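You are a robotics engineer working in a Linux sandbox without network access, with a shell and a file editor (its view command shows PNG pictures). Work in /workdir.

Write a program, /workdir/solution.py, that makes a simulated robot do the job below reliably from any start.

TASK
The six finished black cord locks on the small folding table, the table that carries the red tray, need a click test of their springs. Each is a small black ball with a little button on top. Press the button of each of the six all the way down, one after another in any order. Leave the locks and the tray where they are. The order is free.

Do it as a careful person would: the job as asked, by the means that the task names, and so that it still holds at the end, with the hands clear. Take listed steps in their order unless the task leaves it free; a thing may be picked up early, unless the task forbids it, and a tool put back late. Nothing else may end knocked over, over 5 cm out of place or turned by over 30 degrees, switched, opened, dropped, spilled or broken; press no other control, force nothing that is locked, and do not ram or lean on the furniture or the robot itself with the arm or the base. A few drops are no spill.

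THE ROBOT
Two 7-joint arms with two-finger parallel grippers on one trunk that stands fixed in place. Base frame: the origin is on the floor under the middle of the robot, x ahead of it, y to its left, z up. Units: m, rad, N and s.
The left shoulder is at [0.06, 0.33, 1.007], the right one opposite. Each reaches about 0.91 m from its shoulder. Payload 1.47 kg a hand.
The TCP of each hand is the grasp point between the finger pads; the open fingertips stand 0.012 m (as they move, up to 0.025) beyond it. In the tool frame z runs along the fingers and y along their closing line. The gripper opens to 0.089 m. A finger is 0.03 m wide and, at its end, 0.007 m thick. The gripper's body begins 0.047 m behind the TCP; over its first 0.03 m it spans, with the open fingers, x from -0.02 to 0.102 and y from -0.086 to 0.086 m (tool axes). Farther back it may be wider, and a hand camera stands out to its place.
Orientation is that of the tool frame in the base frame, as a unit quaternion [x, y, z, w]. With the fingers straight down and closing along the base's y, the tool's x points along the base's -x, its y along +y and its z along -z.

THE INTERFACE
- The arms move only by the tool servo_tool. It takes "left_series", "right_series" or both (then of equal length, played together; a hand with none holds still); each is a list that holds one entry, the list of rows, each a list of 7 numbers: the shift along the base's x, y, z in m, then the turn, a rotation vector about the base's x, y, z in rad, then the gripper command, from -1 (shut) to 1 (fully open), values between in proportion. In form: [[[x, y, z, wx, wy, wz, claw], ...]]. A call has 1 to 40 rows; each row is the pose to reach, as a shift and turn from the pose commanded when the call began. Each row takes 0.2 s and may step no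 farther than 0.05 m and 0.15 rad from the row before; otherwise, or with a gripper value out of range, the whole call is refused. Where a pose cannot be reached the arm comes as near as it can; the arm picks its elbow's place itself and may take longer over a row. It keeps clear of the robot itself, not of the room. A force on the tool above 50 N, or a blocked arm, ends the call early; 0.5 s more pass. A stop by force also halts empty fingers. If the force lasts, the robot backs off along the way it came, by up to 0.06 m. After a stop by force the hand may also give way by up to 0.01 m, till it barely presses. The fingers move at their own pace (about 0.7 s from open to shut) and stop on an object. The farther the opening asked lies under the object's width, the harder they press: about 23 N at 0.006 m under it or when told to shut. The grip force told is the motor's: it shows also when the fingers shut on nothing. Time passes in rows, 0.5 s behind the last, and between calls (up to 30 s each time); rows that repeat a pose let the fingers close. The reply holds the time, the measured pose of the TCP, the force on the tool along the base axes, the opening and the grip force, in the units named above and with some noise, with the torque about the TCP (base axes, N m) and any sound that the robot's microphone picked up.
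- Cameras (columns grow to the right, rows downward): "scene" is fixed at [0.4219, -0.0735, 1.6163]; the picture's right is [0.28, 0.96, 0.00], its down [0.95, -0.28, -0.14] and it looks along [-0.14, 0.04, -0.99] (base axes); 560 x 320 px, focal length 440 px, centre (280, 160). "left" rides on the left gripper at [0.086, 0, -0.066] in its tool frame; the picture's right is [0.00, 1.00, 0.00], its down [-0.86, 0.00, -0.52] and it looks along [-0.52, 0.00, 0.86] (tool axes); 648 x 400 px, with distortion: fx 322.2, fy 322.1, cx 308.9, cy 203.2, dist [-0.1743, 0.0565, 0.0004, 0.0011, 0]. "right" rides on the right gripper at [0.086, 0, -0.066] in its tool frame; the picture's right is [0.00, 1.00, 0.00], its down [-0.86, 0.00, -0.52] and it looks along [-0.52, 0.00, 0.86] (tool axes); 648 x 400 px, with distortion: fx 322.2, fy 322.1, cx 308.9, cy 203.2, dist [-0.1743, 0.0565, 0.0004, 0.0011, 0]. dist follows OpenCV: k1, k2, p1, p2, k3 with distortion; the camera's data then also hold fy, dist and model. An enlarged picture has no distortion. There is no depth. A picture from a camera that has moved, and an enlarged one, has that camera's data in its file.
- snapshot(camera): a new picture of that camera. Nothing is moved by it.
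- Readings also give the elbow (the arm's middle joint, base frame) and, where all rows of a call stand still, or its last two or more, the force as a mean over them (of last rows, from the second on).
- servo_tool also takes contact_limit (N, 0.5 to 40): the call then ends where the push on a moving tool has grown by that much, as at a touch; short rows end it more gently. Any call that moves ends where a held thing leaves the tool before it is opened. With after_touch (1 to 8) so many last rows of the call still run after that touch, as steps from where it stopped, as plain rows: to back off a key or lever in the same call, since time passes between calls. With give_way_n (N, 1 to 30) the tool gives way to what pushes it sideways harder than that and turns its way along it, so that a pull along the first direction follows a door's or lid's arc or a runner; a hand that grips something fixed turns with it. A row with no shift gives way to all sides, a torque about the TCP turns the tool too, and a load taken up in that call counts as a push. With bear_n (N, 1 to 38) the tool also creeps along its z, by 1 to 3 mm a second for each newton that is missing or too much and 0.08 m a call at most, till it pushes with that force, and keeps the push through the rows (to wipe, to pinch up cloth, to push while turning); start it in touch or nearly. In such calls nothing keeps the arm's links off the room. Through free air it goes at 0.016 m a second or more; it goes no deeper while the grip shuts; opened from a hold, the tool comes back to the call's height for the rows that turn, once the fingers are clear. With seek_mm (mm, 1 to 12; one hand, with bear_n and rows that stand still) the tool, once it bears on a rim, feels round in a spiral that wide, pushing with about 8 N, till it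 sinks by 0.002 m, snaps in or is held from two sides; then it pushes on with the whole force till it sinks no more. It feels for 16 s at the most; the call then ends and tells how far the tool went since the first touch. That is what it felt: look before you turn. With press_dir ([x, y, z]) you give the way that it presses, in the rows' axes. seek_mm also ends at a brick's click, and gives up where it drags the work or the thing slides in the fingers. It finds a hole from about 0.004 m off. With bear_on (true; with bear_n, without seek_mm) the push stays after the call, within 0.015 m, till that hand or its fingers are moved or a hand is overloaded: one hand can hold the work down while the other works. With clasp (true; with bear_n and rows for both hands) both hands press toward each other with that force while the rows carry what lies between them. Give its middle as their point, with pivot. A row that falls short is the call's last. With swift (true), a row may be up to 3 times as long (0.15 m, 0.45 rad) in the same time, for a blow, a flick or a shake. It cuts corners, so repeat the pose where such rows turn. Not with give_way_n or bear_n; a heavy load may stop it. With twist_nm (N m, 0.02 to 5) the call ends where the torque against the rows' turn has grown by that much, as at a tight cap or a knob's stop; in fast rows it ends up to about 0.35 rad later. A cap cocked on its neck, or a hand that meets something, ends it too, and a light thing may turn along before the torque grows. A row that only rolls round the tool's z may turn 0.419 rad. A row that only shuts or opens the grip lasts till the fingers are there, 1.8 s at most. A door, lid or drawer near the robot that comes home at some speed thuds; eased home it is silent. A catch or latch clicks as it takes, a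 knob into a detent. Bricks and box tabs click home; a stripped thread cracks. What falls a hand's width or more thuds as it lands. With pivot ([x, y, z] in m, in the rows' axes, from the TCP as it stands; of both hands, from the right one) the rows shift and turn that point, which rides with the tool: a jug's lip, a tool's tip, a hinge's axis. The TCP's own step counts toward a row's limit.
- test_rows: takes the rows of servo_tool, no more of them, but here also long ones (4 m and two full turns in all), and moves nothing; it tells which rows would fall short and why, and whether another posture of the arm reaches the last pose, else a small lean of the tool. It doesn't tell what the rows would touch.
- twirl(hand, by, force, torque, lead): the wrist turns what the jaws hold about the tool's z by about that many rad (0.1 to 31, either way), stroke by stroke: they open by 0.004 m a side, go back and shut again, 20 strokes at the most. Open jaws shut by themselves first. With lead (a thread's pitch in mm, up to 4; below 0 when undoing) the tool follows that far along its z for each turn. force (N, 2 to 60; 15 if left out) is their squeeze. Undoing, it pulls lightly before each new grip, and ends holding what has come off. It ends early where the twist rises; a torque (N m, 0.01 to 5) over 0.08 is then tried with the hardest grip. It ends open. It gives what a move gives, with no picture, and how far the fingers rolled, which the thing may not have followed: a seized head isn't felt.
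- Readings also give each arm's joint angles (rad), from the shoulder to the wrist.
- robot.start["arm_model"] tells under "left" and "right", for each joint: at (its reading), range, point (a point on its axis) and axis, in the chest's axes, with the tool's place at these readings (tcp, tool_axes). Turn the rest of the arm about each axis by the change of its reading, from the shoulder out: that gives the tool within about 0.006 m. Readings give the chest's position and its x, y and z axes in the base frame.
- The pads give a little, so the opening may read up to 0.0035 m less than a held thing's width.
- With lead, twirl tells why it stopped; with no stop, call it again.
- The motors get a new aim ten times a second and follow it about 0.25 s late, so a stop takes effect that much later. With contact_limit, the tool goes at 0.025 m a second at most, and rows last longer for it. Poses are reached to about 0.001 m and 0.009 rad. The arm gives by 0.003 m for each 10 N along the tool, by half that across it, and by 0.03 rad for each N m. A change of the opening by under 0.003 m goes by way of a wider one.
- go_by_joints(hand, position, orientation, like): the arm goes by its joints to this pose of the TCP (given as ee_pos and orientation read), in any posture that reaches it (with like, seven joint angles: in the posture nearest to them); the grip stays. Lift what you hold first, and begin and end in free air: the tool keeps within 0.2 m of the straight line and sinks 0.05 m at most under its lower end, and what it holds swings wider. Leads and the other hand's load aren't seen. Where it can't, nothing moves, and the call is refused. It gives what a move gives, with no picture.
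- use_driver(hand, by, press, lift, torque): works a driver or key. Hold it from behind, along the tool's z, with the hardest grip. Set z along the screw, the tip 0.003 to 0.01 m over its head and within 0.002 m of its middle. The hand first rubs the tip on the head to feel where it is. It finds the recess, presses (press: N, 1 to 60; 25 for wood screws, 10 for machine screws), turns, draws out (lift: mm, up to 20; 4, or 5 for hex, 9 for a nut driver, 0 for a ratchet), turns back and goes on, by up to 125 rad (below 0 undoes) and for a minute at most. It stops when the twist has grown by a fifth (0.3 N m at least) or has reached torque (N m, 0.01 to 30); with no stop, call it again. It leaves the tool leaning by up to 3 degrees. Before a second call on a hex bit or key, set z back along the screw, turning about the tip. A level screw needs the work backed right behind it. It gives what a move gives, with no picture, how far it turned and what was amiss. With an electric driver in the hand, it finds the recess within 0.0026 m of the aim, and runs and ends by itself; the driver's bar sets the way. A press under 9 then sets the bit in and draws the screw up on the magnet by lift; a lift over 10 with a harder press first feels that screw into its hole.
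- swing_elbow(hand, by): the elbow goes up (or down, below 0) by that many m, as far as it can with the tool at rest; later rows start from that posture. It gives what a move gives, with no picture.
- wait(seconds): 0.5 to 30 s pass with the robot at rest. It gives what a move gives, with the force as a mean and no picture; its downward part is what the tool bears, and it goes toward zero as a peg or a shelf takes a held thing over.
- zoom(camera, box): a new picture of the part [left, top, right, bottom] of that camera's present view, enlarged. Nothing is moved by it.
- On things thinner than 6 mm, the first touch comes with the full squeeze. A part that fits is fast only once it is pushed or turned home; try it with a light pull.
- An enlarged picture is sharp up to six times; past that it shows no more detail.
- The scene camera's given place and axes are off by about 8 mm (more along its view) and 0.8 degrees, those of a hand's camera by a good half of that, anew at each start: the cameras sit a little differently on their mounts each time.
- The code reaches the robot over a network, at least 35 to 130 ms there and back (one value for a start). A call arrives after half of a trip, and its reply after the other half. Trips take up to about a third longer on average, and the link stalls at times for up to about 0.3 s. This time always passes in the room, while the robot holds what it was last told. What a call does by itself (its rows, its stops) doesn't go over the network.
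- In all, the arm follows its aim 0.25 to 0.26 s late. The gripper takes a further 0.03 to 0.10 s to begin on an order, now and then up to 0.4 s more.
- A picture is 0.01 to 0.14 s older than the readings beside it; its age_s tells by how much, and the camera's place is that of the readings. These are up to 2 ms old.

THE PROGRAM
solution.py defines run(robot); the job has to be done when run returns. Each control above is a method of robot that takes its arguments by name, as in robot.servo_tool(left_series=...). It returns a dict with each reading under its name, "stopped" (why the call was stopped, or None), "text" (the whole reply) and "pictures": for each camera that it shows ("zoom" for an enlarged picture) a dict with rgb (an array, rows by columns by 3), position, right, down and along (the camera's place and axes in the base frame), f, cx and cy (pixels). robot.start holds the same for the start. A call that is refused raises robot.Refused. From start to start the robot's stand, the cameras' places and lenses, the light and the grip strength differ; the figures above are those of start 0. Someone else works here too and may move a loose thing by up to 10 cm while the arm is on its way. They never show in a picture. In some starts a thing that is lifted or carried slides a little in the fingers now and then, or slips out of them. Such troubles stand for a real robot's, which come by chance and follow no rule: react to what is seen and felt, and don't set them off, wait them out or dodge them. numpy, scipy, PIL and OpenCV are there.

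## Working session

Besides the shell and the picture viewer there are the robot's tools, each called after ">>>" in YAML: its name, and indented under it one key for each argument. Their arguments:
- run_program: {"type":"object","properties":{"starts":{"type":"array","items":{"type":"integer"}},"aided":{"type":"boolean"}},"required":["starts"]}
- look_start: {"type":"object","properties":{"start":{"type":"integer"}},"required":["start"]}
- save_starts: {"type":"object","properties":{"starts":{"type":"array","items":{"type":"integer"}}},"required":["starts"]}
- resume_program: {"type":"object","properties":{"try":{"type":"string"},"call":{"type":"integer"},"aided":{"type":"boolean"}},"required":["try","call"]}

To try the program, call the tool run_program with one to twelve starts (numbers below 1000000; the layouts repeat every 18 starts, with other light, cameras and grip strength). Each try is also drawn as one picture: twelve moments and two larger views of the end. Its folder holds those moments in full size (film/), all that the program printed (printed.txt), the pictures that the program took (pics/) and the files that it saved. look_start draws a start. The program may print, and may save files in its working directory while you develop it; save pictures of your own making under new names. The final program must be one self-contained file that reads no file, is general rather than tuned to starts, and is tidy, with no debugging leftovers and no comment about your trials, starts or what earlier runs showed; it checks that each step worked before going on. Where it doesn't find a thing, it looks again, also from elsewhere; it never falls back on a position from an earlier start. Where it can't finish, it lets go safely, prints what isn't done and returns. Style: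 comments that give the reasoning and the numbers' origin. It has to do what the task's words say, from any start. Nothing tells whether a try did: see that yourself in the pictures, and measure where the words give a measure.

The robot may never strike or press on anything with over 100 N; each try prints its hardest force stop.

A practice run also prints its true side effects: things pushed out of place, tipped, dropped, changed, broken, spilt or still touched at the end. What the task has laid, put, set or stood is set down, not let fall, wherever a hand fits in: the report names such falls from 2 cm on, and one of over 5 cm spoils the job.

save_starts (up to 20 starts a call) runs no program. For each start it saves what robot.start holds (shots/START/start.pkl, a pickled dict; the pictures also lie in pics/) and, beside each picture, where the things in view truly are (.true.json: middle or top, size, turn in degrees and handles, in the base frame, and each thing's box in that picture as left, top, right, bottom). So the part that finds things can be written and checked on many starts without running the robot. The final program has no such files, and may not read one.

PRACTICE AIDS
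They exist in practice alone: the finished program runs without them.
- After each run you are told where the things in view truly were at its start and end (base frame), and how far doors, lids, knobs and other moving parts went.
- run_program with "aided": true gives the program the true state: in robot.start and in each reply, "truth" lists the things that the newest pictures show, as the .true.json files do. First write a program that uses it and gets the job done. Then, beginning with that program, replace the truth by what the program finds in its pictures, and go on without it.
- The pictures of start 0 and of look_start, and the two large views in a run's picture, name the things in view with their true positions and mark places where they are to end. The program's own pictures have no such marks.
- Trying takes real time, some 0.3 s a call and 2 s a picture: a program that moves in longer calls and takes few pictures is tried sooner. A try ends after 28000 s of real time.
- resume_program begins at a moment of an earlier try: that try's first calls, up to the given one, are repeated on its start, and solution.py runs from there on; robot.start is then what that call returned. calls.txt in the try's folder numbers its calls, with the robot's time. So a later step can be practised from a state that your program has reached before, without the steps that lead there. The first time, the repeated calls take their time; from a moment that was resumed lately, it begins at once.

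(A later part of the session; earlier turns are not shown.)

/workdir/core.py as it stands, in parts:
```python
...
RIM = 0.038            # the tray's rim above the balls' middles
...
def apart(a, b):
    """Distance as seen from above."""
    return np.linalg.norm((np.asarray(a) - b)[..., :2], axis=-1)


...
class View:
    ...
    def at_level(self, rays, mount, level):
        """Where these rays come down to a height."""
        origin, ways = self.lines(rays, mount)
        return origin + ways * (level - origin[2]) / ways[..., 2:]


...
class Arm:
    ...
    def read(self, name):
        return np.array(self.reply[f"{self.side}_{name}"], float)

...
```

View /workdir/my/z.png

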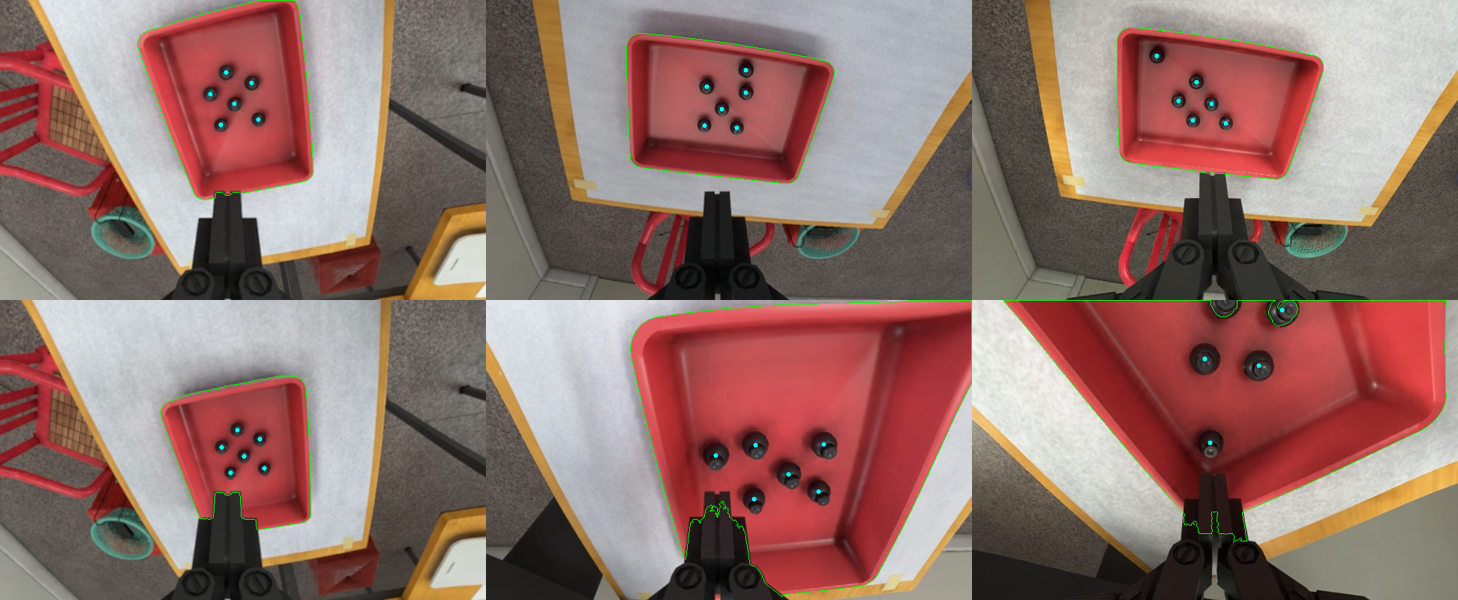

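```bash
cd /workdir && cat core.py
```

```text
"""Click test of six cord locks in a red tray.

The scene camera finds the tray. One hand, with its fingers shut, looks at the locks from several
sides, which gives their places and the error of its own camera's mount. Then, lock by lock, it
looks once more from just above, pushes the button down under force control and checks by ear and
by feel that the button went to its stop. Locks that someone has moved are found and followed.
"""
from dataclasses import dataclass
from itertools import combinations, permutations

import cv2
import numpy as np
from scipy.ndimage import map_coordinates, maximum_filter
from scipy.optimize import least_squares
from scipy.spatial.transform import Rotation

COUNT = 6

# Sizes of the parts and of the hand, in m.
BALL_R = 0.0095        # a lock's ball is 19 mm across
BUTTON_TOP = 0.013     # the button's top above the ball's middle
STROKE = 0.003         # the button's travel
RIM = 0.038            # the tray's rim above the balls' middles
TIP = 0.024            # the shut fingertips stand this far beyond the TCP
CAMERA = np.array([0.086, 0.0, -0.066])    # the hand camera's place in the tool frame
SAME_PLACE = 0.006     # well over the error of a sighting, well under a ball's width

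# Heights of the TCP above the balls' middles.
HIGH = 0.23                          # the whole tray is in view
CLOSE = 0.15                         # the locks are in view, none behind the fingers
HOVER = TIP + RIM + 0.018            # the tips pass over the rim
READY = TIP + BUTTON_TOP + 0.010     # the gap is several times the error in height
BOTTOM = TIP + BUTTON_TOP - STROKE   # the button is all the way down

# A spring takes about 2 N. Each force is well over that and far too small to harm a lock.
FORCES = (5.0, 8.0, 12.0, 16.0)
TRIES = 3              # pushes that one lock is given

NO_MOUNT_ERROR = np.zeros(6)
UP = np.array([0.0, 0.0, 1.0])


class Trouble(Exception):
    """A step did not work out."""


def unit(v):
    return v / np.linalg.norm(v, axis=-1, keepdims=True)


def attitude(yaw, lean=0.0):
    """Fingers down, turned about the vertical; a lean swings the camera up over its target."""
    return Rotation.from_euler("ZY", [yaw, np.pi + lean])


def apart(a, b):
    """Distance as seen from above."""
    return np.linalg.norm((np.asarray(a) - b)[..., :2], axis=-1)


def pair_up(old, new):
    """{index in new: index in old} of the points that are in the same place in both."""
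    return {j: i for i, p in enumerate(old) for j, q in enumerate(new) if apart(p, q) < SAME_PLACE}


# ---------------------------------------------------------------- seeing

class View:
    """One picture with its camera model."""

    def __init__(self, picture):
        rgb = np.asarray(picture["rgb"], np.float32)
        red, green, blue = np.moveaxis(rgb, -1, 0)
        redness = red - np.maximum(green, blue)
        # Dark on a lock; bright on white paper and on the red tray, even in a lock's shadow.
        self.ground = red + np.maximum(redness, 0)
        # The table's wood is reddish too, but has far more green than blue.
        self.is_red = ((redness > 0.15 * red + 5) & (green - blue < 0.2 * red)).astype(np.uint8)
        self.f = float(picture["f"])
        # The half pixel turns the camera's centre into array indices.
        self.matrix = np.array([[self.f, 0, picture["cx"] - 0.5],
                                [0, picture.get("fy", self.f), picture["cy"] - 0.5],
                                [0, 0, 1.0]])
        self.dist = np.array(picture.get("dist", np.zeros(5)), float)
        self.position = np.array(picture["position"], float)
        self.axes = np.column_stack([picture["right"], picture["down"], picture["along"]]).astype(float)

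    def rays(self, pixels):
        flat = cv2.undistortPoints(np.array(pixels, float).reshape(-1, 1, 2), self.matrix, self.dist)
        return unit(np.column_stack([flat[:, 0], np.ones(len(flat))]))

    def pixels(self, rays):
        flat = cv2.projectPoints(rays.reshape(-1, 3), np.zeros(3), np.zeros(3), self.matrix, self.dist)[0]
        return flat.reshape(*rays.shape[:-1], 2)

    def sample(self, image, rays):
        at = self.pixels(rays)
        return map_coordinates(image, [at[..., 1], at[..., 0]], order=1, mode="nearest")

    def lines(self, rays, mount):
        """The camera's place and these rays in the base frame, given its mount's error (shift, turn)."""
        return self.position + self.axes @ mount[:3], Rotation.from_rotvec(mount[3:]).apply(rays) @ self.axes.T

    def at_level(self, rays, mount, level):
        """Where these rays come down to a height."""
        origin, ways = self.lines(rays, mount)
        return origin + ways * (level - origin[2]) / ways[..., 2:]


@dataclass(eq=False)
class Ball:
    """A dark round thing in a picture."""
    view: View
    ray: np.ndarray      # toward its middle, in the camera's axes
    distance: float      # from its apparent size, if it is a lock
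    roundness: float     # share of its outline that lies on a circle
    on_red: bool

    def rough_place(self):
        return self.view.position + self.view.axes @ self.ray * self.distance


def dark_spots(view, r_min, r_max):
    """Pixels where a disc is much darker than the ring round it, each with the disc's radius."""
    best, size = np.zeros_like(view.ground), np.zeros_like(view.ground)
    for r in np.geomspace(r_min, r_max, 2 + int(np.log(r_max / r_min) / 0.2)):
        reach = int(1.6 * r) + 1
        d = np.hypot(*np.mgrid[-reach:reach + 1, -reach:reach + 1]) / r
        inner, outer = (cv2.filter2D(view.ground, -1, (mask / mask.sum()).astype(np.float32))
                        for mask in (d <= 0.9, (d >= 1.1) & (d <= 1.6)))
        contrast = (outer - inner) / (outer + 30)     # the 30 keeps grain in dark parts from counting
        size[contrast > best] = r
        best = np.maximum(best, contrast)
    rows, cols = np.nonzero((best > 0.35) & (best == maximum_filter(best, 2 * int(r_min) + 1)))
    strongest = np.argsort(-best[rows, cols])[:60]
    return [((cols[i], rows[i]), size[rows[i], cols[i]]) for i in strongest]


def fit_circle(points, tolerance):
    """The circle that most points lie on, so that a button or a neighbour in the outline does no harm."""
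    n = len(points)
    system, target = np.column_stack([2 * points, np.ones(n)]), (points ** 2).sum(axis=1)

    def through(pick):
        x, y, c = np.linalg.lstsq(system[pick], target[pick], rcond=None)[0]
        r = np.sqrt(max(c + x * x + y * y, 1e-6))
        return np.array([x, y]), r, np.abs(np.linalg.norm(points - [x, y], axis=1) - r) < tolerance

    trials = [through((k + gap * np.arange(3)) % n) for gap in (n // 3, n // 4) for k in range(0, n, 2)]
    on_circle = max((t[2] for t in trials), key=np.sum)
    return through(through(on_circle)[2])


def fit_ball(view, pixel, radius):
    """Trace a dark spot's outline on spokes round its line of sight, where a ball is a true circle."""
    turns = np.linspace(0, 2 * np.pi, 48, endpoint=False)
    spokes = np.column_stack([np.cos(turns), np.sin(turns)])
    steps = np.linspace(0.5, 1.6, 45)                 # along a spoke, in radii
    axis, angle = view.rays([pixel])[0], radius / view.f
    for _ in range(3):
        side = unit(np.cross([0, 1.0, 0], axis))
        plane = np.array([side, np.cross(axis, side)])
        rays = axis + angle * steps[None, :, None] * (spokes @ plane)[:, None, :]
        profile = view.sample(view.ground, rays)
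        # The root favours the step from ball to shadow over that from shadow to light.
        rise = (profile[:, 4:] - profile[:, :-4]) / np.sqrt(profile[:, 4:] + profile[:, :-4] + 30)
        near_peak = np.abs(np.arange(rise.shape[1]) - rise.argmax(axis=1)[:, None]) <= 5
        weight = np.maximum(rise - 0.6 * rise.max(axis=1, keepdims=True), 0) * near_peak + 1e-9
        outline = spokes * (weight @ steps[2:-2] / weight.sum(axis=1))[:, None]
        centre, r, on_circle = fit_circle(outline, max(0.06, 0.5 / (angle * view.f)))
        if on_circle.mean() < 0.4 or not 0.6 < r < 1.6 or np.linalg.norm(centre) > 0.8:
            return None
        axis, angle = unit(axis + angle * centre @ plane), angle * r
    outside = steps > 1.2
    on_circle &= profile[:, outside].mean(axis=1) > 1.5 * np.median(profile[:, steps < 0.85]) + 10
    on_red = view.sample(view.is_red, rays[:, outside]).mean() > 0.7
    return Ball(view, axis, BALL_R / np.sin(np.arctan(angle)), on_circle.mean(), on_red)


def find_balls(view, nearest, farthest):
    """Lock-like balls between two distances from the camera, the roundest first."""
    spots = dark_spots(view, max(2.5, view.f * BALL_R / farthest), view.f * BALL_R / nearest)
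    fits = [ball for ball in (fit_ball(view, *spot) for spot in spots) if ball]
    balls = []
    for ball in sorted(fits, key=lambda b: -b.roundness):
        # Seen aslant, the button takes up to a fifth of the outline.
        if (ball.roundness >= 0.65 and nearest < ball.distance < farthest
                and all(np.linalg.norm(ball.ray - b.ray) > BALL_R / b.distance for b in balls)):
            balls.append(ball)
    return balls


def tray_group(balls):
    """The largest group of balls on red that lie together; under three are no sure sign of the tray."""
    def together(a, b):
        return (np.linalg.norm(a.ray - b.ray) * a.distance < 0.12
                and abs(a.distance - b.distance) < 0.04 + 0.15 * a.distance)

    balls = [b for b in balls if b.on_red]
    group = max(([b for b in balls if together(a, b)] for a in balls), key=len, default=[])
    return group if len(group) >= 3 else []


def middle_of(balls):
    return np.median([b.rough_place() for b in balls], axis=0)


def find_rim(view, mount, level):
    """Points on the tray's outer edge: the outline of the largest red patch, set at the rim's height."""
    outlines, _ = cv2.findContours(view.is_red, cv2.RETR_EXTERNAL, cv2.CHAIN_APPROX_NONE)
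    if not outlines:
        return np.empty((0, 3))
    return view.at_level(view.rays(max(outlines, key=cv2.contourArea)), mount, level + RIM)


def calibrate(sightings):
    """The camera's mount error and the balls' height, from the same balls seen in several views.

    A mount error turns with the hand and a ball does not, so views at different turns tell them
    apart. Returns None if the views don't agree, as when the tray was moved between them.
    """
    if not all(sightings):
        return None
    level = middle_of(sightings[0])[2]
    first, *others = [np.array([b.view.at_level(b.ray, NO_MOUNT_ERROR, level) for b in balls])
                      for balls in sightings]
    tracks = [[ball] for ball in sightings[0]]
    for balls, places in zip(sightings[1:], others):
        # Before the calibration the views lie up to 15 mm apart, so the pattern is matched as a whole.
        shifts = [q - p for p in first for q in places if apart(p, q) < 0.025]
        for j, i in max((pair_up(first + s, places) for s in shifts), key=len, default={}).items():
            tracks[i].append(balls[j])
    tracks = [t for t in tracks if len(t) == len(sightings)]

    def misses(x):
        """How far each line of sight passes from its ball, by track and view, in m."""
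        out = []
        for track, middle in zip(tracks, x[6:].reshape(-1, 3)):
            for ball in track:
                origin, way = ball.view.lines(ball.ray, x[:6])
                out.append(np.cross(way, middle - origin))
        return np.reshape(out, (len(tracks), -1, 3))

    def cost(x):
        # A sighting is good to about 0.2 mm; a mount is off by about 4 mm and half a degree.
        return np.concatenate([misses(x).ravel() / 0.0002, x[:3] / 0.004, x[3:6] / 0.008])

    while len(tracks) >= 4:
        guess = np.concatenate([NO_MOUNT_ERROR] + [t[0].rough_place() for t in tracks])
        x = least_squares(cost, guess, x_scale=0.001).x
        worst = np.linalg.norm(misses(x), axis=2).max(axis=1)
        if worst.max() < 0.0012:
            # A shift beyond 15 mm is no mount error but a moved tray that happens to fit.
            return (x[:6], np.median(x[8::3])) if np.linalg.norm(x[:3]) < 0.015 else None
        del tracks[int(worst.argmax())]
    return None


# ---------------------------------------------------------------- telling the locks apart

@dataclass(eq=False)
class Lock:
    place: np.ndarray
    tested: bool = False
    tries: int = 0


def follow(locks, places):
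    """The locks at these places, each with its record where it is certain which one it is.

    Either one lock was moved or the tray with all of them. A lock that can't be told counts as
    untested: a second click does no harm, a missed one does.
    """
    old, new = np.reshape([k.place for k in locks], (-1, 3)), np.array(places)
    known = pair_up(old, new)
    if len(known) == COUNT - 1 and len(old) == len(new) == COUNT:
        (j,), (i,) = set(range(COUNT)) - set(known), set(range(COUNT)) - set(known.values())
        known[j] = i
    elif len(known) < min(len(old), len(new)):
        # Lay the old pattern, as complex numbers, on the new one by each two of its locks.
        a, b = old @ [1, 1j, 0], new @ [1, 1j, 0]
        fits = []
        for i, k in combinations(range(len(a)), 2):
            for j, m in permutations(range(len(b)), 2):
                laid = b[j] + (a - a[i]) * np.exp(1j * np.angle((b[m] - b[j]) / (a[k] - a[i])))
                fit = pair_up(np.column_stack([laid.real, laid.imag, old[:, 2]]), new)
                if len(fit) == min(len(old), len(new)) and fit not in fits:
                    fits.append(fit)
        if fits:
            known = fits[0] if len(fits) == 1 else {}
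    found = [locks[known[j]] if j in known else Lock(place) for j, place in enumerate(new)]
    for lock, place in zip(found, new):
        lock.place = place
    return found


# ---------------------------------------------------------------- moving

class Arm:
    """One arm with its fingers pointing down. Rows count from the commanded pose, so that is kept."""

    def __init__(self, robot, side):
        self.robot, self.side = robot, side
        self.sign = 1 if side == "left" else -1
        self.claw = 1.0
        self.reply = robot.start
        self.take_measured_pose()

    def read(self, name):
        return np.array(self.reply[f"{self.side}_{name}"], float)

    def take_measured_pose(self):
        self.aim, self.turn = self.read("ee_pos"), Rotation.from_quat(self.read("orientation"))

    def play(self, rows, **options):
        series = [[[float(v) for v in row] + [self.claw] for row in rows]]
        self.reply = self.robot.servo_tool(**{f"{self.side}_series": series}, **options)

    def move(self, target, turn=None, step=0.03, settle=2, **options):
        """Go in a straight line, easing in and out, and rest there so that pictures are sharp."""
        turn = self.turn if turn is None else turn
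        change = np.concatenate([target - self.aim, (turn * self.turn.inv()).as_rotvec()])
        # The eased pace peaks at 1.57 times its mean, so a mean of 0.03 m or 0.09 rad keeps to a row's limit.
        n = int(np.ceil(max(np.linalg.norm(change[:3]) / step, np.linalg.norm(change[3:]) / 0.09, 1)))
        shares = (1 - np.cos(np.linspace(0, np.pi, n + 1)[1:])) / 2
        shares = np.concatenate([shares, np.ones(settle)])
        done = 0.0
        for first in range(0, len(shares), 40):
            part = shares[first:first + 40]
            self.play(np.outer(part - done, change), **options)
            done = part[-1]
            if self.reply["stopped"]:
                self.take_measured_pose()
                raise Trouble(f"the {self.side} arm was stopped: {self.reply['stopped']}")
        self.aim, self.turn = np.array(target, float), turn
        if np.linalg.norm(self.read("ee_pos") - target) > 0.008:
            self.take_measured_pose()
            raise Trouble(f"the {self.side} arm does not reach {np.round(target, 3)}")

    def rise_to(self, height):
        if self.aim[2] < height - 0.005:
            self.move(np.append(self.aim[:2], height), settle=0)

    def park(self):
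        """Wait in front of its own shoulder at chest height, clear of the other arm and of the scene camera."""
        self.move(np.array([0.50, self.sign * 0.38, 1.0]), attitude(0.0), settle=0)

    def bear(self, force, rows):
        """Creep down until the tool pushes with this force; tells the height and whether it clicked."""
        self.play(np.zeros((rows, 6)), bear_n=force)
        height = self.read("ee_pos")[2]
        # The commanded pose has crept too; it lies deeper by the arm's give of 0.3 mm a newton.
        self.aim[2] = height - 0.0003 * self.read("force")[2]
        if self.reply["stopped"]:
            self.take_measured_pose()
            raise Trouble(f"the push was stopped: {self.reply['stopped']}")
        return height, "click" in str(self.reply.get("heard"))

    def look(self):
        return View(self.robot.snapshot(camera=self.side)["pictures"][self.side])


# ---------------------------------------------------------------- the job

class ClickTest:
    def __init__(self, robot):
        self.robot = robot
        self.arms = {side: Arm(robot, side) for side in ("left", "right")}
        self.arm = None                  # the one that presses
        self.middle = None               # of the locks, in the base frame
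        self.mount = NO_MOUNT_ERROR
        self.yaw = 0.0                   # the usual turn of the hand
        self.rim = np.empty((0, 3))
        self.locks = []
        self.last_click = None           # the lock and the place of the latest click

    def tray_in_scene(self, picture):
        view = View(picture)
        group = tray_group(find_balls(view, 0.45, 1.7))
        if not group:
            return None
        # A ball is under 10 pixels wide here; enlarged, its size gives the distance well.
        u, v = view.pixels(np.mean([b.ray for b in group], axis=0))
        rows, cols = view.ground.shape
        left, top = int(np.clip(u - 56, 0, cols - 112)), int(np.clip(v - 32, 0, rows - 64))
        close = View(self.robot.zoom(camera="scene", box=[left, top, left + 112, top + 64])["pictures"]["zoom"])
        distance = np.median([b.distance for b in group])
        return middle_of(tray_group(find_balls(close, 0.7 * distance, 1.3 * distance)) or group)

    def find_tray(self):
        """Look with the scene camera, again with the arms out of its way, then with the hands."""
        if self.arm is None:
            middle = self.tray_in_scene(self.robot.start["pictures"]["scene"])
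            if middle is not None:
                return middle
        for arm in self.arms.values():
            arm.park()
        middle = self.tray_in_scene(self.robot.snapshot(camera="scene")["pictures"]["scene"])
        if middle is not None:
            return middle
        for arm in self.arms.values():
            for x, y in ((0.50, 0.30), (0.50, 0.05), (0.35, 0.05)):
                arm.move(np.array([x, arm.sign * y, 1.0]), attitude(0.0))
                group = tray_group(find_balls(arm.look(), 0.2, 0.9))
                if group:
                    return middle_of(group)
            arm.park()
        raise Trouble("no red tray with cord locks is to be seen")

    def look_from(self, height, yaw, lean=0.0, aside=0.0):
        """A picture with the locks halfway between its top and the fingers, and the balls in it."""
        # That line of sight is 20 degrees (a slope of 0.36) off the fingers' direction.
        depth, turn = height - CAMERA[2], attitude(yaw, lean)
        self.arm.move(self.middle - turn.apply(CAMERA + depth * np.array([-0.36, aside, 1])), turn)
        view = self.arm.look()
        return view, find_balls(view, 0.7 * depth, 1.7 * depth)

    def approach(self):
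        """Find the tray; ready the nearer hand, fingers shut, and take the other out of its way."""
        self.middle = self.find_tray()
        near, far = ("left", "right") if self.middle[1] > 0 else ("right", "left")
        self.arm = self.arms[near]
        self.arms[far].park()
        self.arm.claw = -1.0
        self.arm.rise_to(self.middle[2] + CLOSE + 0.03)

    def survey(self):
        """Calibrate the hand's camera on the locks, from different heights, turns, leans and sides."""
        for attempt in range(6):
            if attempt == 3 or self.arm is None:
                self.approach()
            high = tray_group(self.look_from(HIGH + 0.04 * (attempt % 3), 0.0)[1])
            if not high:
                continue
            self.middle = middle_of(high)
            # Turn the way the wrist has room. The tool's z points down, against the yaw.
            plus, minus = self.arm.reply[f"{self.arm.side} joints allow a turn about the tool's z of"]
            self.yaw = -0.6 if plus >= -minus else 0.6
            views = [(2 * self.yaw, 0.0, 0.0), (self.yaw, 0.4, 0.0), (self.yaw, 0.0, 0.3), (self.yaw, 0.0, -0.3)]
            close = [tray_group(self.look_from(CLOSE, *pose)[1]) for pose in views]
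            result = calibrate(close + [high])
            if result:
                self.mount, self.middle[2] = result
                return
        raise Trouble("the views of the locks don't agree")

    def places(self, balls):
        """Where those balls stand that have a lock's size at the locks' height, in or by the tray."""
        places = []
        for ball in balls:
            place = ball.view.at_level(ball.ray, self.mount, self.middle[2])
            due = ball.view.f * BALL_R / np.linalg.norm(place - ball.view.position)
            seen = ball.view.f * BALL_R / ball.distance
            # Radii in pixels; blur and the tray's red sheen on a ball's edge take up to 1.5 off.
            if abs(seen - due) < 1.5 + 0.08 * due and apart(place, self.middle) < 0.22:
                places.append(place)
        return places

    def count(self):
        """Find all six anew, from further places if need be. True if they are just as they were."""
        most = []
        # The leaning views look straight down, and so behind the tray's walls.
        for pose in ((HIGH, self.yaw), (HIGH, self.yaw, 0.4), (HIGH + 0.06, 2 * self.yaw), (CLOSE, 0.0, 0.4)):
            view, balls = self.look_from(*pose)
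            places = self.places(balls)[:COUNT]
            if len(places) >= max(len(most), 1):
                most, self.rim = places, find_rim(view, self.mount, self.middle[2])
                self.middle = np.mean(places, axis=0)
            if len(most) == COUNT:
                break
        if not most:
            raise Trouble("the locks are out of sight")
        unchanged = len(pair_up([k.place for k in self.locks], most)) == len(most) == len(self.locks)
        self.locks = follow(self.locks, most)
        if self.last_click:
            # With another lock where the click was, the tray may have been moved just before it.
            lock, place = self.last_click
            if any(k is not lock and apart(k.place, place) < 0.018 for k in self.locks):
                lock.tested, self.last_click = False, None
        return unchanged

    def hover(self, lock):
        """Go over a lock with the usual turn, or by a wall with one that lays the fingers along it."""
        def cost(yaw):
            # At the rim's height the fingers take 15 mm ahead and the line of sight 35 mm behind.
            ahead, rim = np.array([np.cos(yaw), np.sin(yaw), 0]), self.rim - lock.place
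            room = apart(rim, np.outer(np.clip(rim @ ahead, -0.035, 0.015), ahead))
            # 30 mm from the outer edge is enough: half the shut fingers' 28 mm, the rim's width and a margin.
            return 0.001 * abs(yaw - self.yaw) - room.min(initial=0.030)

        yaw = min(self.yaw * np.linspace(0, 4.75, 20), key=cost)     # short of a half turn
        self.arm.move(lock.place + HOVER * UP, attitude(yaw))

    def in_place(self, lock):
        """A last look from just above. False if this lock isn't seen in its place, or any is seen elsewhere."""
        self.hover(lock)
        seen = self.places(find_balls(self.arm.look(), 0.11, 0.22))
        known = pair_up([k.place for k in self.locks], seen)
        for j, i in known.items():
            if self.locks[i] is lock and len(known) == len(seen):
                lock.place = seen[j]
                return True
        return False

    def press(self, lock):
        """Push a button to its stop and let it up. True if it clicked and sank no further under more force."""
        arm = self.arm
        try:
            arm.move(lock.place + READY * UP, step=0.006, contact_limit=4.0)
            # The arm may settle a millimetre or two off; the fingertips' face is 12 mm wide.
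            miss = (lock.place - arm.read("ee_pos")) * [1, 1, 0]
            if np.linalg.norm(miss) > 0.001:
                arm.move(arm.aim + miss)
            height, clicked = arm.bear(FORCES[0], rows=10)
            for force in FORCES[1:]:
                # Much higher or lower than this, it isn't the button that the tips rest on.
                if abs(height - lock.place[2] - BOTTOM) > 0.009:
                    return False
                before, (height, click) = height, arm.bear(force, rows=5)
                clicked = clicked or click
                # A spring that still gave would sink by millimetres; the stop gives by 0.3 mm.
                if before - height < 0.0007 and arm.read("mean force")[2] > 0.7 * force:
                    return clicked
            return False
        finally:
            arm.move(np.append(arm.aim[:2], lock.place[2] + HOVER), step=0.012, settle=0)

    def test(self, lock):
        if not self.in_place(lock):
            if not self.count():
                print("Something has been moved; the locks were found anew.")
                return
            self.hover(lock)             # nothing has moved, so only the close look was hindered
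        lock.tries += 1
        lock.tested = self.press(lock)
        if not lock.tested:
            raise Trouble(f"the lock at {np.round(lock.place, 3)} gave no click and stop")
        self.last_click = lock, lock.place

    def waiting(self):
        return [k for k in self.locks if not k.tested and k.tries < TRIES]

    def work(self):
        """Survey, then test lock by lock; after any trouble begin again with the survey."""
        for _ in range(2 * TRIES):
            try:
                self.survey()
                self.count()
                for _ in range(4 * COUNT):
                    if not self.waiting():
                        self.count()     # a closing look, in case a lock was moved or overlooked
                    if not self.waiting():
                        if len(self.locks) < COUNT:
                            raise Trouble(f"only {len(self.locks)} locks are to be seen")
                        return
                    self.test(min(self.waiting(), key=lambda k: (k.tries, apart(k.place, self.arm.aim))))
            except Trouble as trouble:
                print(f"Starting with a fresh look, as {trouble}.")
                self.withdraw()

    def withdraw(self):
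        if self.arm:
            self.arm.rise_to(self.middle[2] + HIGH)

    def report(self):
        print(f"{sum(k.tested for k in self.locks)} of {COUNT} buttons pressed to the stop, each with a click.")
        for lock in self.locks:
            if not lock.tested:
                print(f"Not done: the lock at {np.round(lock.place, 3)}.")
        if len(self.locks) < COUNT:
            print(f"Not done: {COUNT - len(self.locks)} of the locks were not found.")


def run(robot):
    job = ClickTest(robot)
    for step in (job.work, job.withdraw):
        try:
            step()
        except (Trouble, robot.Refused) as trouble:
            print(f"Could not go on: {trouble}.")
    job.report()
```

```bash
cd /workdir && cat debug_tail.py && echo ------- && cat harness_tail.py && ls
```

```text
# ================= DEBUG (development only) =================
import pickle
_run = run
np.set_printoptions(precision=4, suppress=True, linewidth=200)
class _Spy:
    def __init__(self, robot):
        self._r = robot; self.start = robot.start; self.Refused = robot.Refused
        self.truth = robot.start.get("truth"); self.pics = []; self.clock = 0
        self.last = self._sig()
    def _sig(self):
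        return {(t["name"], tuple(t["centre"][:2])) for t in (self.truth or []) if t["name"] in ("cord lock", "red tray")}
    def __getattr__(self, name):
        f = getattr(self._r, name)
        def g(**kw):
            r = f(**kw)
            self.clock = r.get("clock", self.clock)
            if r.get("truth"):
                self.truth = r["truth"]
                now = self._sig()
                new = [n for n in now if all(n[0] != o[0] or np.hypot(*np.subtract(n[1], o[1])) > 0.004 for o in self.last)]
                pass
                self.last |= now
            for k, p in r.get("pictures", {}).items():
                self.pics.append(dict(tag=name + ":" + k, pic=p, truth=r.get("truth")))
            return r
        return g
_cal, _press, _ft = calibrate, ClickTest.press, ClickTest.find_tray
def calibrate(s):
    r = _cal(s); print("cal", [len(x) for x in s], r and (r[0]*1000).round(1), r and round(r[1], 4)); return r
def find_tray(self):
    m = _ft(self); print("tray", m); return m
ClickTest.find_tray = find_tray
_bear = Arm.bear
_B = []
def bear(self, force, rows):
    r = _bear(self, force, rows)
    T = [t for t in (self.robot.truth or []) if t["name"] == "captive push button"]
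    p = self.read("ee_pos")
    s = f"z={r[0]:.4f} c={int(r[1])} F={self.read('mean force')[2]:.1f}"
    if T:
        t = min(T, key=lambda t: apart(t["centre"], p)); s += f" off={np.round((p - t['centre'])[:2]*1000,1)} now={t['now']}"
    _B.append(s); return r
Arm.bear = bear
def press(self, lock):
    _B.clear(); r = _press(self, lock); print(self.robot.clock, r, " | ".join(_B) if len(_B) != 2 or not r else _B[-1]); return r
ClickTest.press = press
def run(robot):
    spy = _Spy(robot)
    try: _run(spy)
    finally: pickle.dump(spy.pics, open("log.pkl", "wb"))
-------

# ---- practice-only harness: stands in for the co-worker
_SCEN = {0.5713: "wall", 0.5104: "tested_corner", 0.3451: "tray", 0.6254: "survey_tray", 0.5572: "late", 0.5217: "corner", 0.5229: "out", 0.5411: "blind", 0.6083: "corner2", 0.59: "late_tray"}
_look, _init, _tis = Arm.look, ClickTest.__init__, ClickTest.tray_in_scene
_G = dict(n=0, job=None)
def __init__(self, robot):
    _init(self, robot); _G["job"] = self
    x = robot.start["left_ee_pos"][0]
    _G["s"] = _SCEN[min(_SCEN, key=lambda k: abs(k - x))]; print("SCENARIO", _G["s"])
    _G["tray"] = np.array([t for t in robot.start["truth"] if t["name"] == "red tray"][0]["centre"])
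ClickTest.__init__ = __init__
ClickTest.tray_in_scene = lambda self, p: None if _G["s"] == "blind" else _tis(self, p)
_TY = np.radians(48)
def _tp(a, b):
    c = _G["tray"]
    return np.array([c[0] + a*np.cos(_TY) - b*np.sin(_TY), c[1] + a*np.sin(_TY) + b*np.cos(_TY), 0.672])
def _y(job, y):
    while y * np.sign(job.yaw) < -0.1: y += np.pi * np.sign(job.yaw)
    while y * np.sign(job.yaw) > 3.0: y -= np.pi * np.sign(job.yaw)
    return attitude(y)
def _carry(job, src, dst, yaw):
    a = job.arm; aim, turn = a.aim.copy(), a.turn
    src = np.append(src[:2], 0.672)
    a.claw = -0.36; a.move(src + 0.08*UP, attitude(job.yaw), settle=4); a.move(src + 0.021*UP, step=0.01)
    a.claw = -0.68; a.move(a.aim, settle=6); a.move(src + 0.10*UP, step=0.01)
    a.move(dst + 0.10*UP, _y(job, yaw))
    try: a.move(dst + 0.0215*UP, step=0.008, contact_limit=4)
    except Trouble: print("harness touched", a.aim)
    a.claw = -0.45; a.move(a.aim, settle=6); a.move(np.append(a.aim[:2], 0.78), step=0.008)
    a.claw = -1; a.move(a.aim, attitude(job.yaw)); a.move(aim, turn, settle=4); print("HARNESS moved", src, "to", dst)
def _drag(job, d):
    a = job.arm; aim, turn = a.aim.copy(), a.turn
    p = _tp(0.065, 0.01); u = _tp(1, 0) - _tp(0, 0)
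    a.move(p + 0.10*UP, _y(job, _TY + np.pi/2)); a.move(p + 0.032*UP, step=0.01); a.move(a.aim + u*(0.028 + d), step=0.002)
    a.move(a.aim - u*0.01, step=0.004); a.move(a.aim + 0.07*UP, step=0.01); a.move(aim, turn, settle=4); print("HARNESS dragged the tray")
def look(self):
    _G["n"] += 1; n, s, job = _G["n"], _G["s"], _G["job"]
    todo = [k for k in job.locks if not k.tested]; done = [k for k in job.locks if k.tested]
    near = lambda L: min(L, key=lambda k: apart(k.place, self.aim))
    far = lambda L: max(L, key=lambda k: apart(k.place, self.aim))
    if s == "wall" and n == 9: _carry(job, near(todo).place, _tp(0.02, 0.052), _TY + np.pi/2)
    if s == "tested_corner" and n == 10: _carry(job, far(done).place, _tp(0.075, -0.05), _TY + np.pi/2)
    if s == "tray" and n == 9: _drag(job, 0.07)
    if s == "survey_tray" and n == 3: _drag(job, 0.012)
    if s == "corner" and n == 8: _carry(job, far(todo).place, _tp(-0.075, 0.052), _TY + np.pi/2)
    if s == "corner2" and n == 8: _carry(job, far(todo).place, _tp(0.075, 0.052), _TY + np.pi/2)
    if s == "out" and n == 8: _carry(job, max(todo, key=lambda k: k.place[0]).place, _tp(0.02, -0.108) - 0.004*UP, _TY + np.pi/2)
    v = _look(self)
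    if s == "late" and n == 9: _carry(job, near(todo).place, _tp(0.06, 0.0), 0.0)
    if s == "late_tray" and n == 9: _drag(job, 0.05)
    return v
Arm.look = look
_p2 = ClickTest.press
def press(self, lock):
    print(lock.place.round(3), "yaw %.2f" % self.arm.turn.as_euler("ZYX")[0], end=" "); return _p2(self, lock)
ClickTest.press = press
core.py
core_v1.py
debug_tail.py
harness_tail.py
my
pics
runs
shots
solution.py
start0
t1.py
t2.py
t3.py
t4.py
t5.py
t6.py
vision.py
```

```bash
cd /workdir && python - <<'EOF'
s = open('core.py').read()
old = '''    return view.at_level(view.rays(max(outlines, key=cv2.contourArea)), mount, level + RIM)
'''
new = '''    pixels = max(outlines, key=cv2.contourArea)[:, 0]
    rays = view.rays(pixels)
    # The picture's border is no edge of the tray, nor are the shut fingers, a wedge below its centre.
    border = ((pixels == 0) | (pixels + 1 == view.ground.shape[::-1])).any(axis=1)
    right, down = (rays[:, :2] / rays[:, 2:]).T
    fingers = (down > 0.08) & (np.abs(right) < down + 0.02)
    return view.at_level(rays, mount, level + RIM)[~border & ~fingers]
'''
assert old in s
s = s.replace(old, new)
old = '''            # At the rim's height the fingers take 15 mm ahead and the line of sight 35 mm behind.
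            ahead, rim = np.array([np.cos(yaw), np.sin(yaw), 0]), self.rim - lock.place
            room = apart(rim, np.outer(np.clip(rim @ ahead, -0.035, 0.015), ahead))
'''
new = '''            # At the rim's height the fingers take 15 mm ahead and the camera's line of sight 18 mm behind.
            ahead, rim = np.array([np.cos(yaw), np.sin(yaw), 0]), self.rim - lock.place
            room = apart(rim, np.outer(np.clip(rim @ ahead, -0.018, 0.015), ahead))
'''
assert old in s
s = s.replace(old, new)
open('core.py','w').write(s)
EOF
cat core.py debug_tail.py harness_tail.py > solution.py; python -c "import ast;ast.parse(open('solution.py').read())"; cat t6.py | head -40; ls runs | tail -8
```

```text
import pickle, numpy as np, cv2
from PIL import Image
import core as C
tiles=[]
for d,ks in (('007_start2',(5,9)),('007_start0',(9,12)),('007_start5',(8,13))):
    log=[l for l in pickle.load(open(f'runs/{d}/log.pkl','rb')) if l['tag'].startswith('snapshot')]
    for k in ks:
        v=C.View(log[k]['pic']); im=log[k]['pic']['rgb'].copy()
        o,_=cv2.findContours(v.is_red,cv2.RETR_EXTERNAL,cv2.CHAIN_APPROX_NONE)
        cv2.drawContours(im,[max(o,key=cv2.contourArea)],-1,(0,255,0),1)
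        for b in C.find_balls(v,0.11,0.5): cv2.circle(im,tuple(v.pixels(b.ray).round().astype(int).tolist()),3,(0,255,255),-1)
        tiles.append(im)
Image.fromarray(np.vstack([np.hstack(tiles[0::2]),np.hstack(tiles[1::2])])).resize((1458,600)).save('my/z.png')
006_start7
006_start8
006_start9
007_start0
007_start2
007_start3
007_start4
007_start5
```

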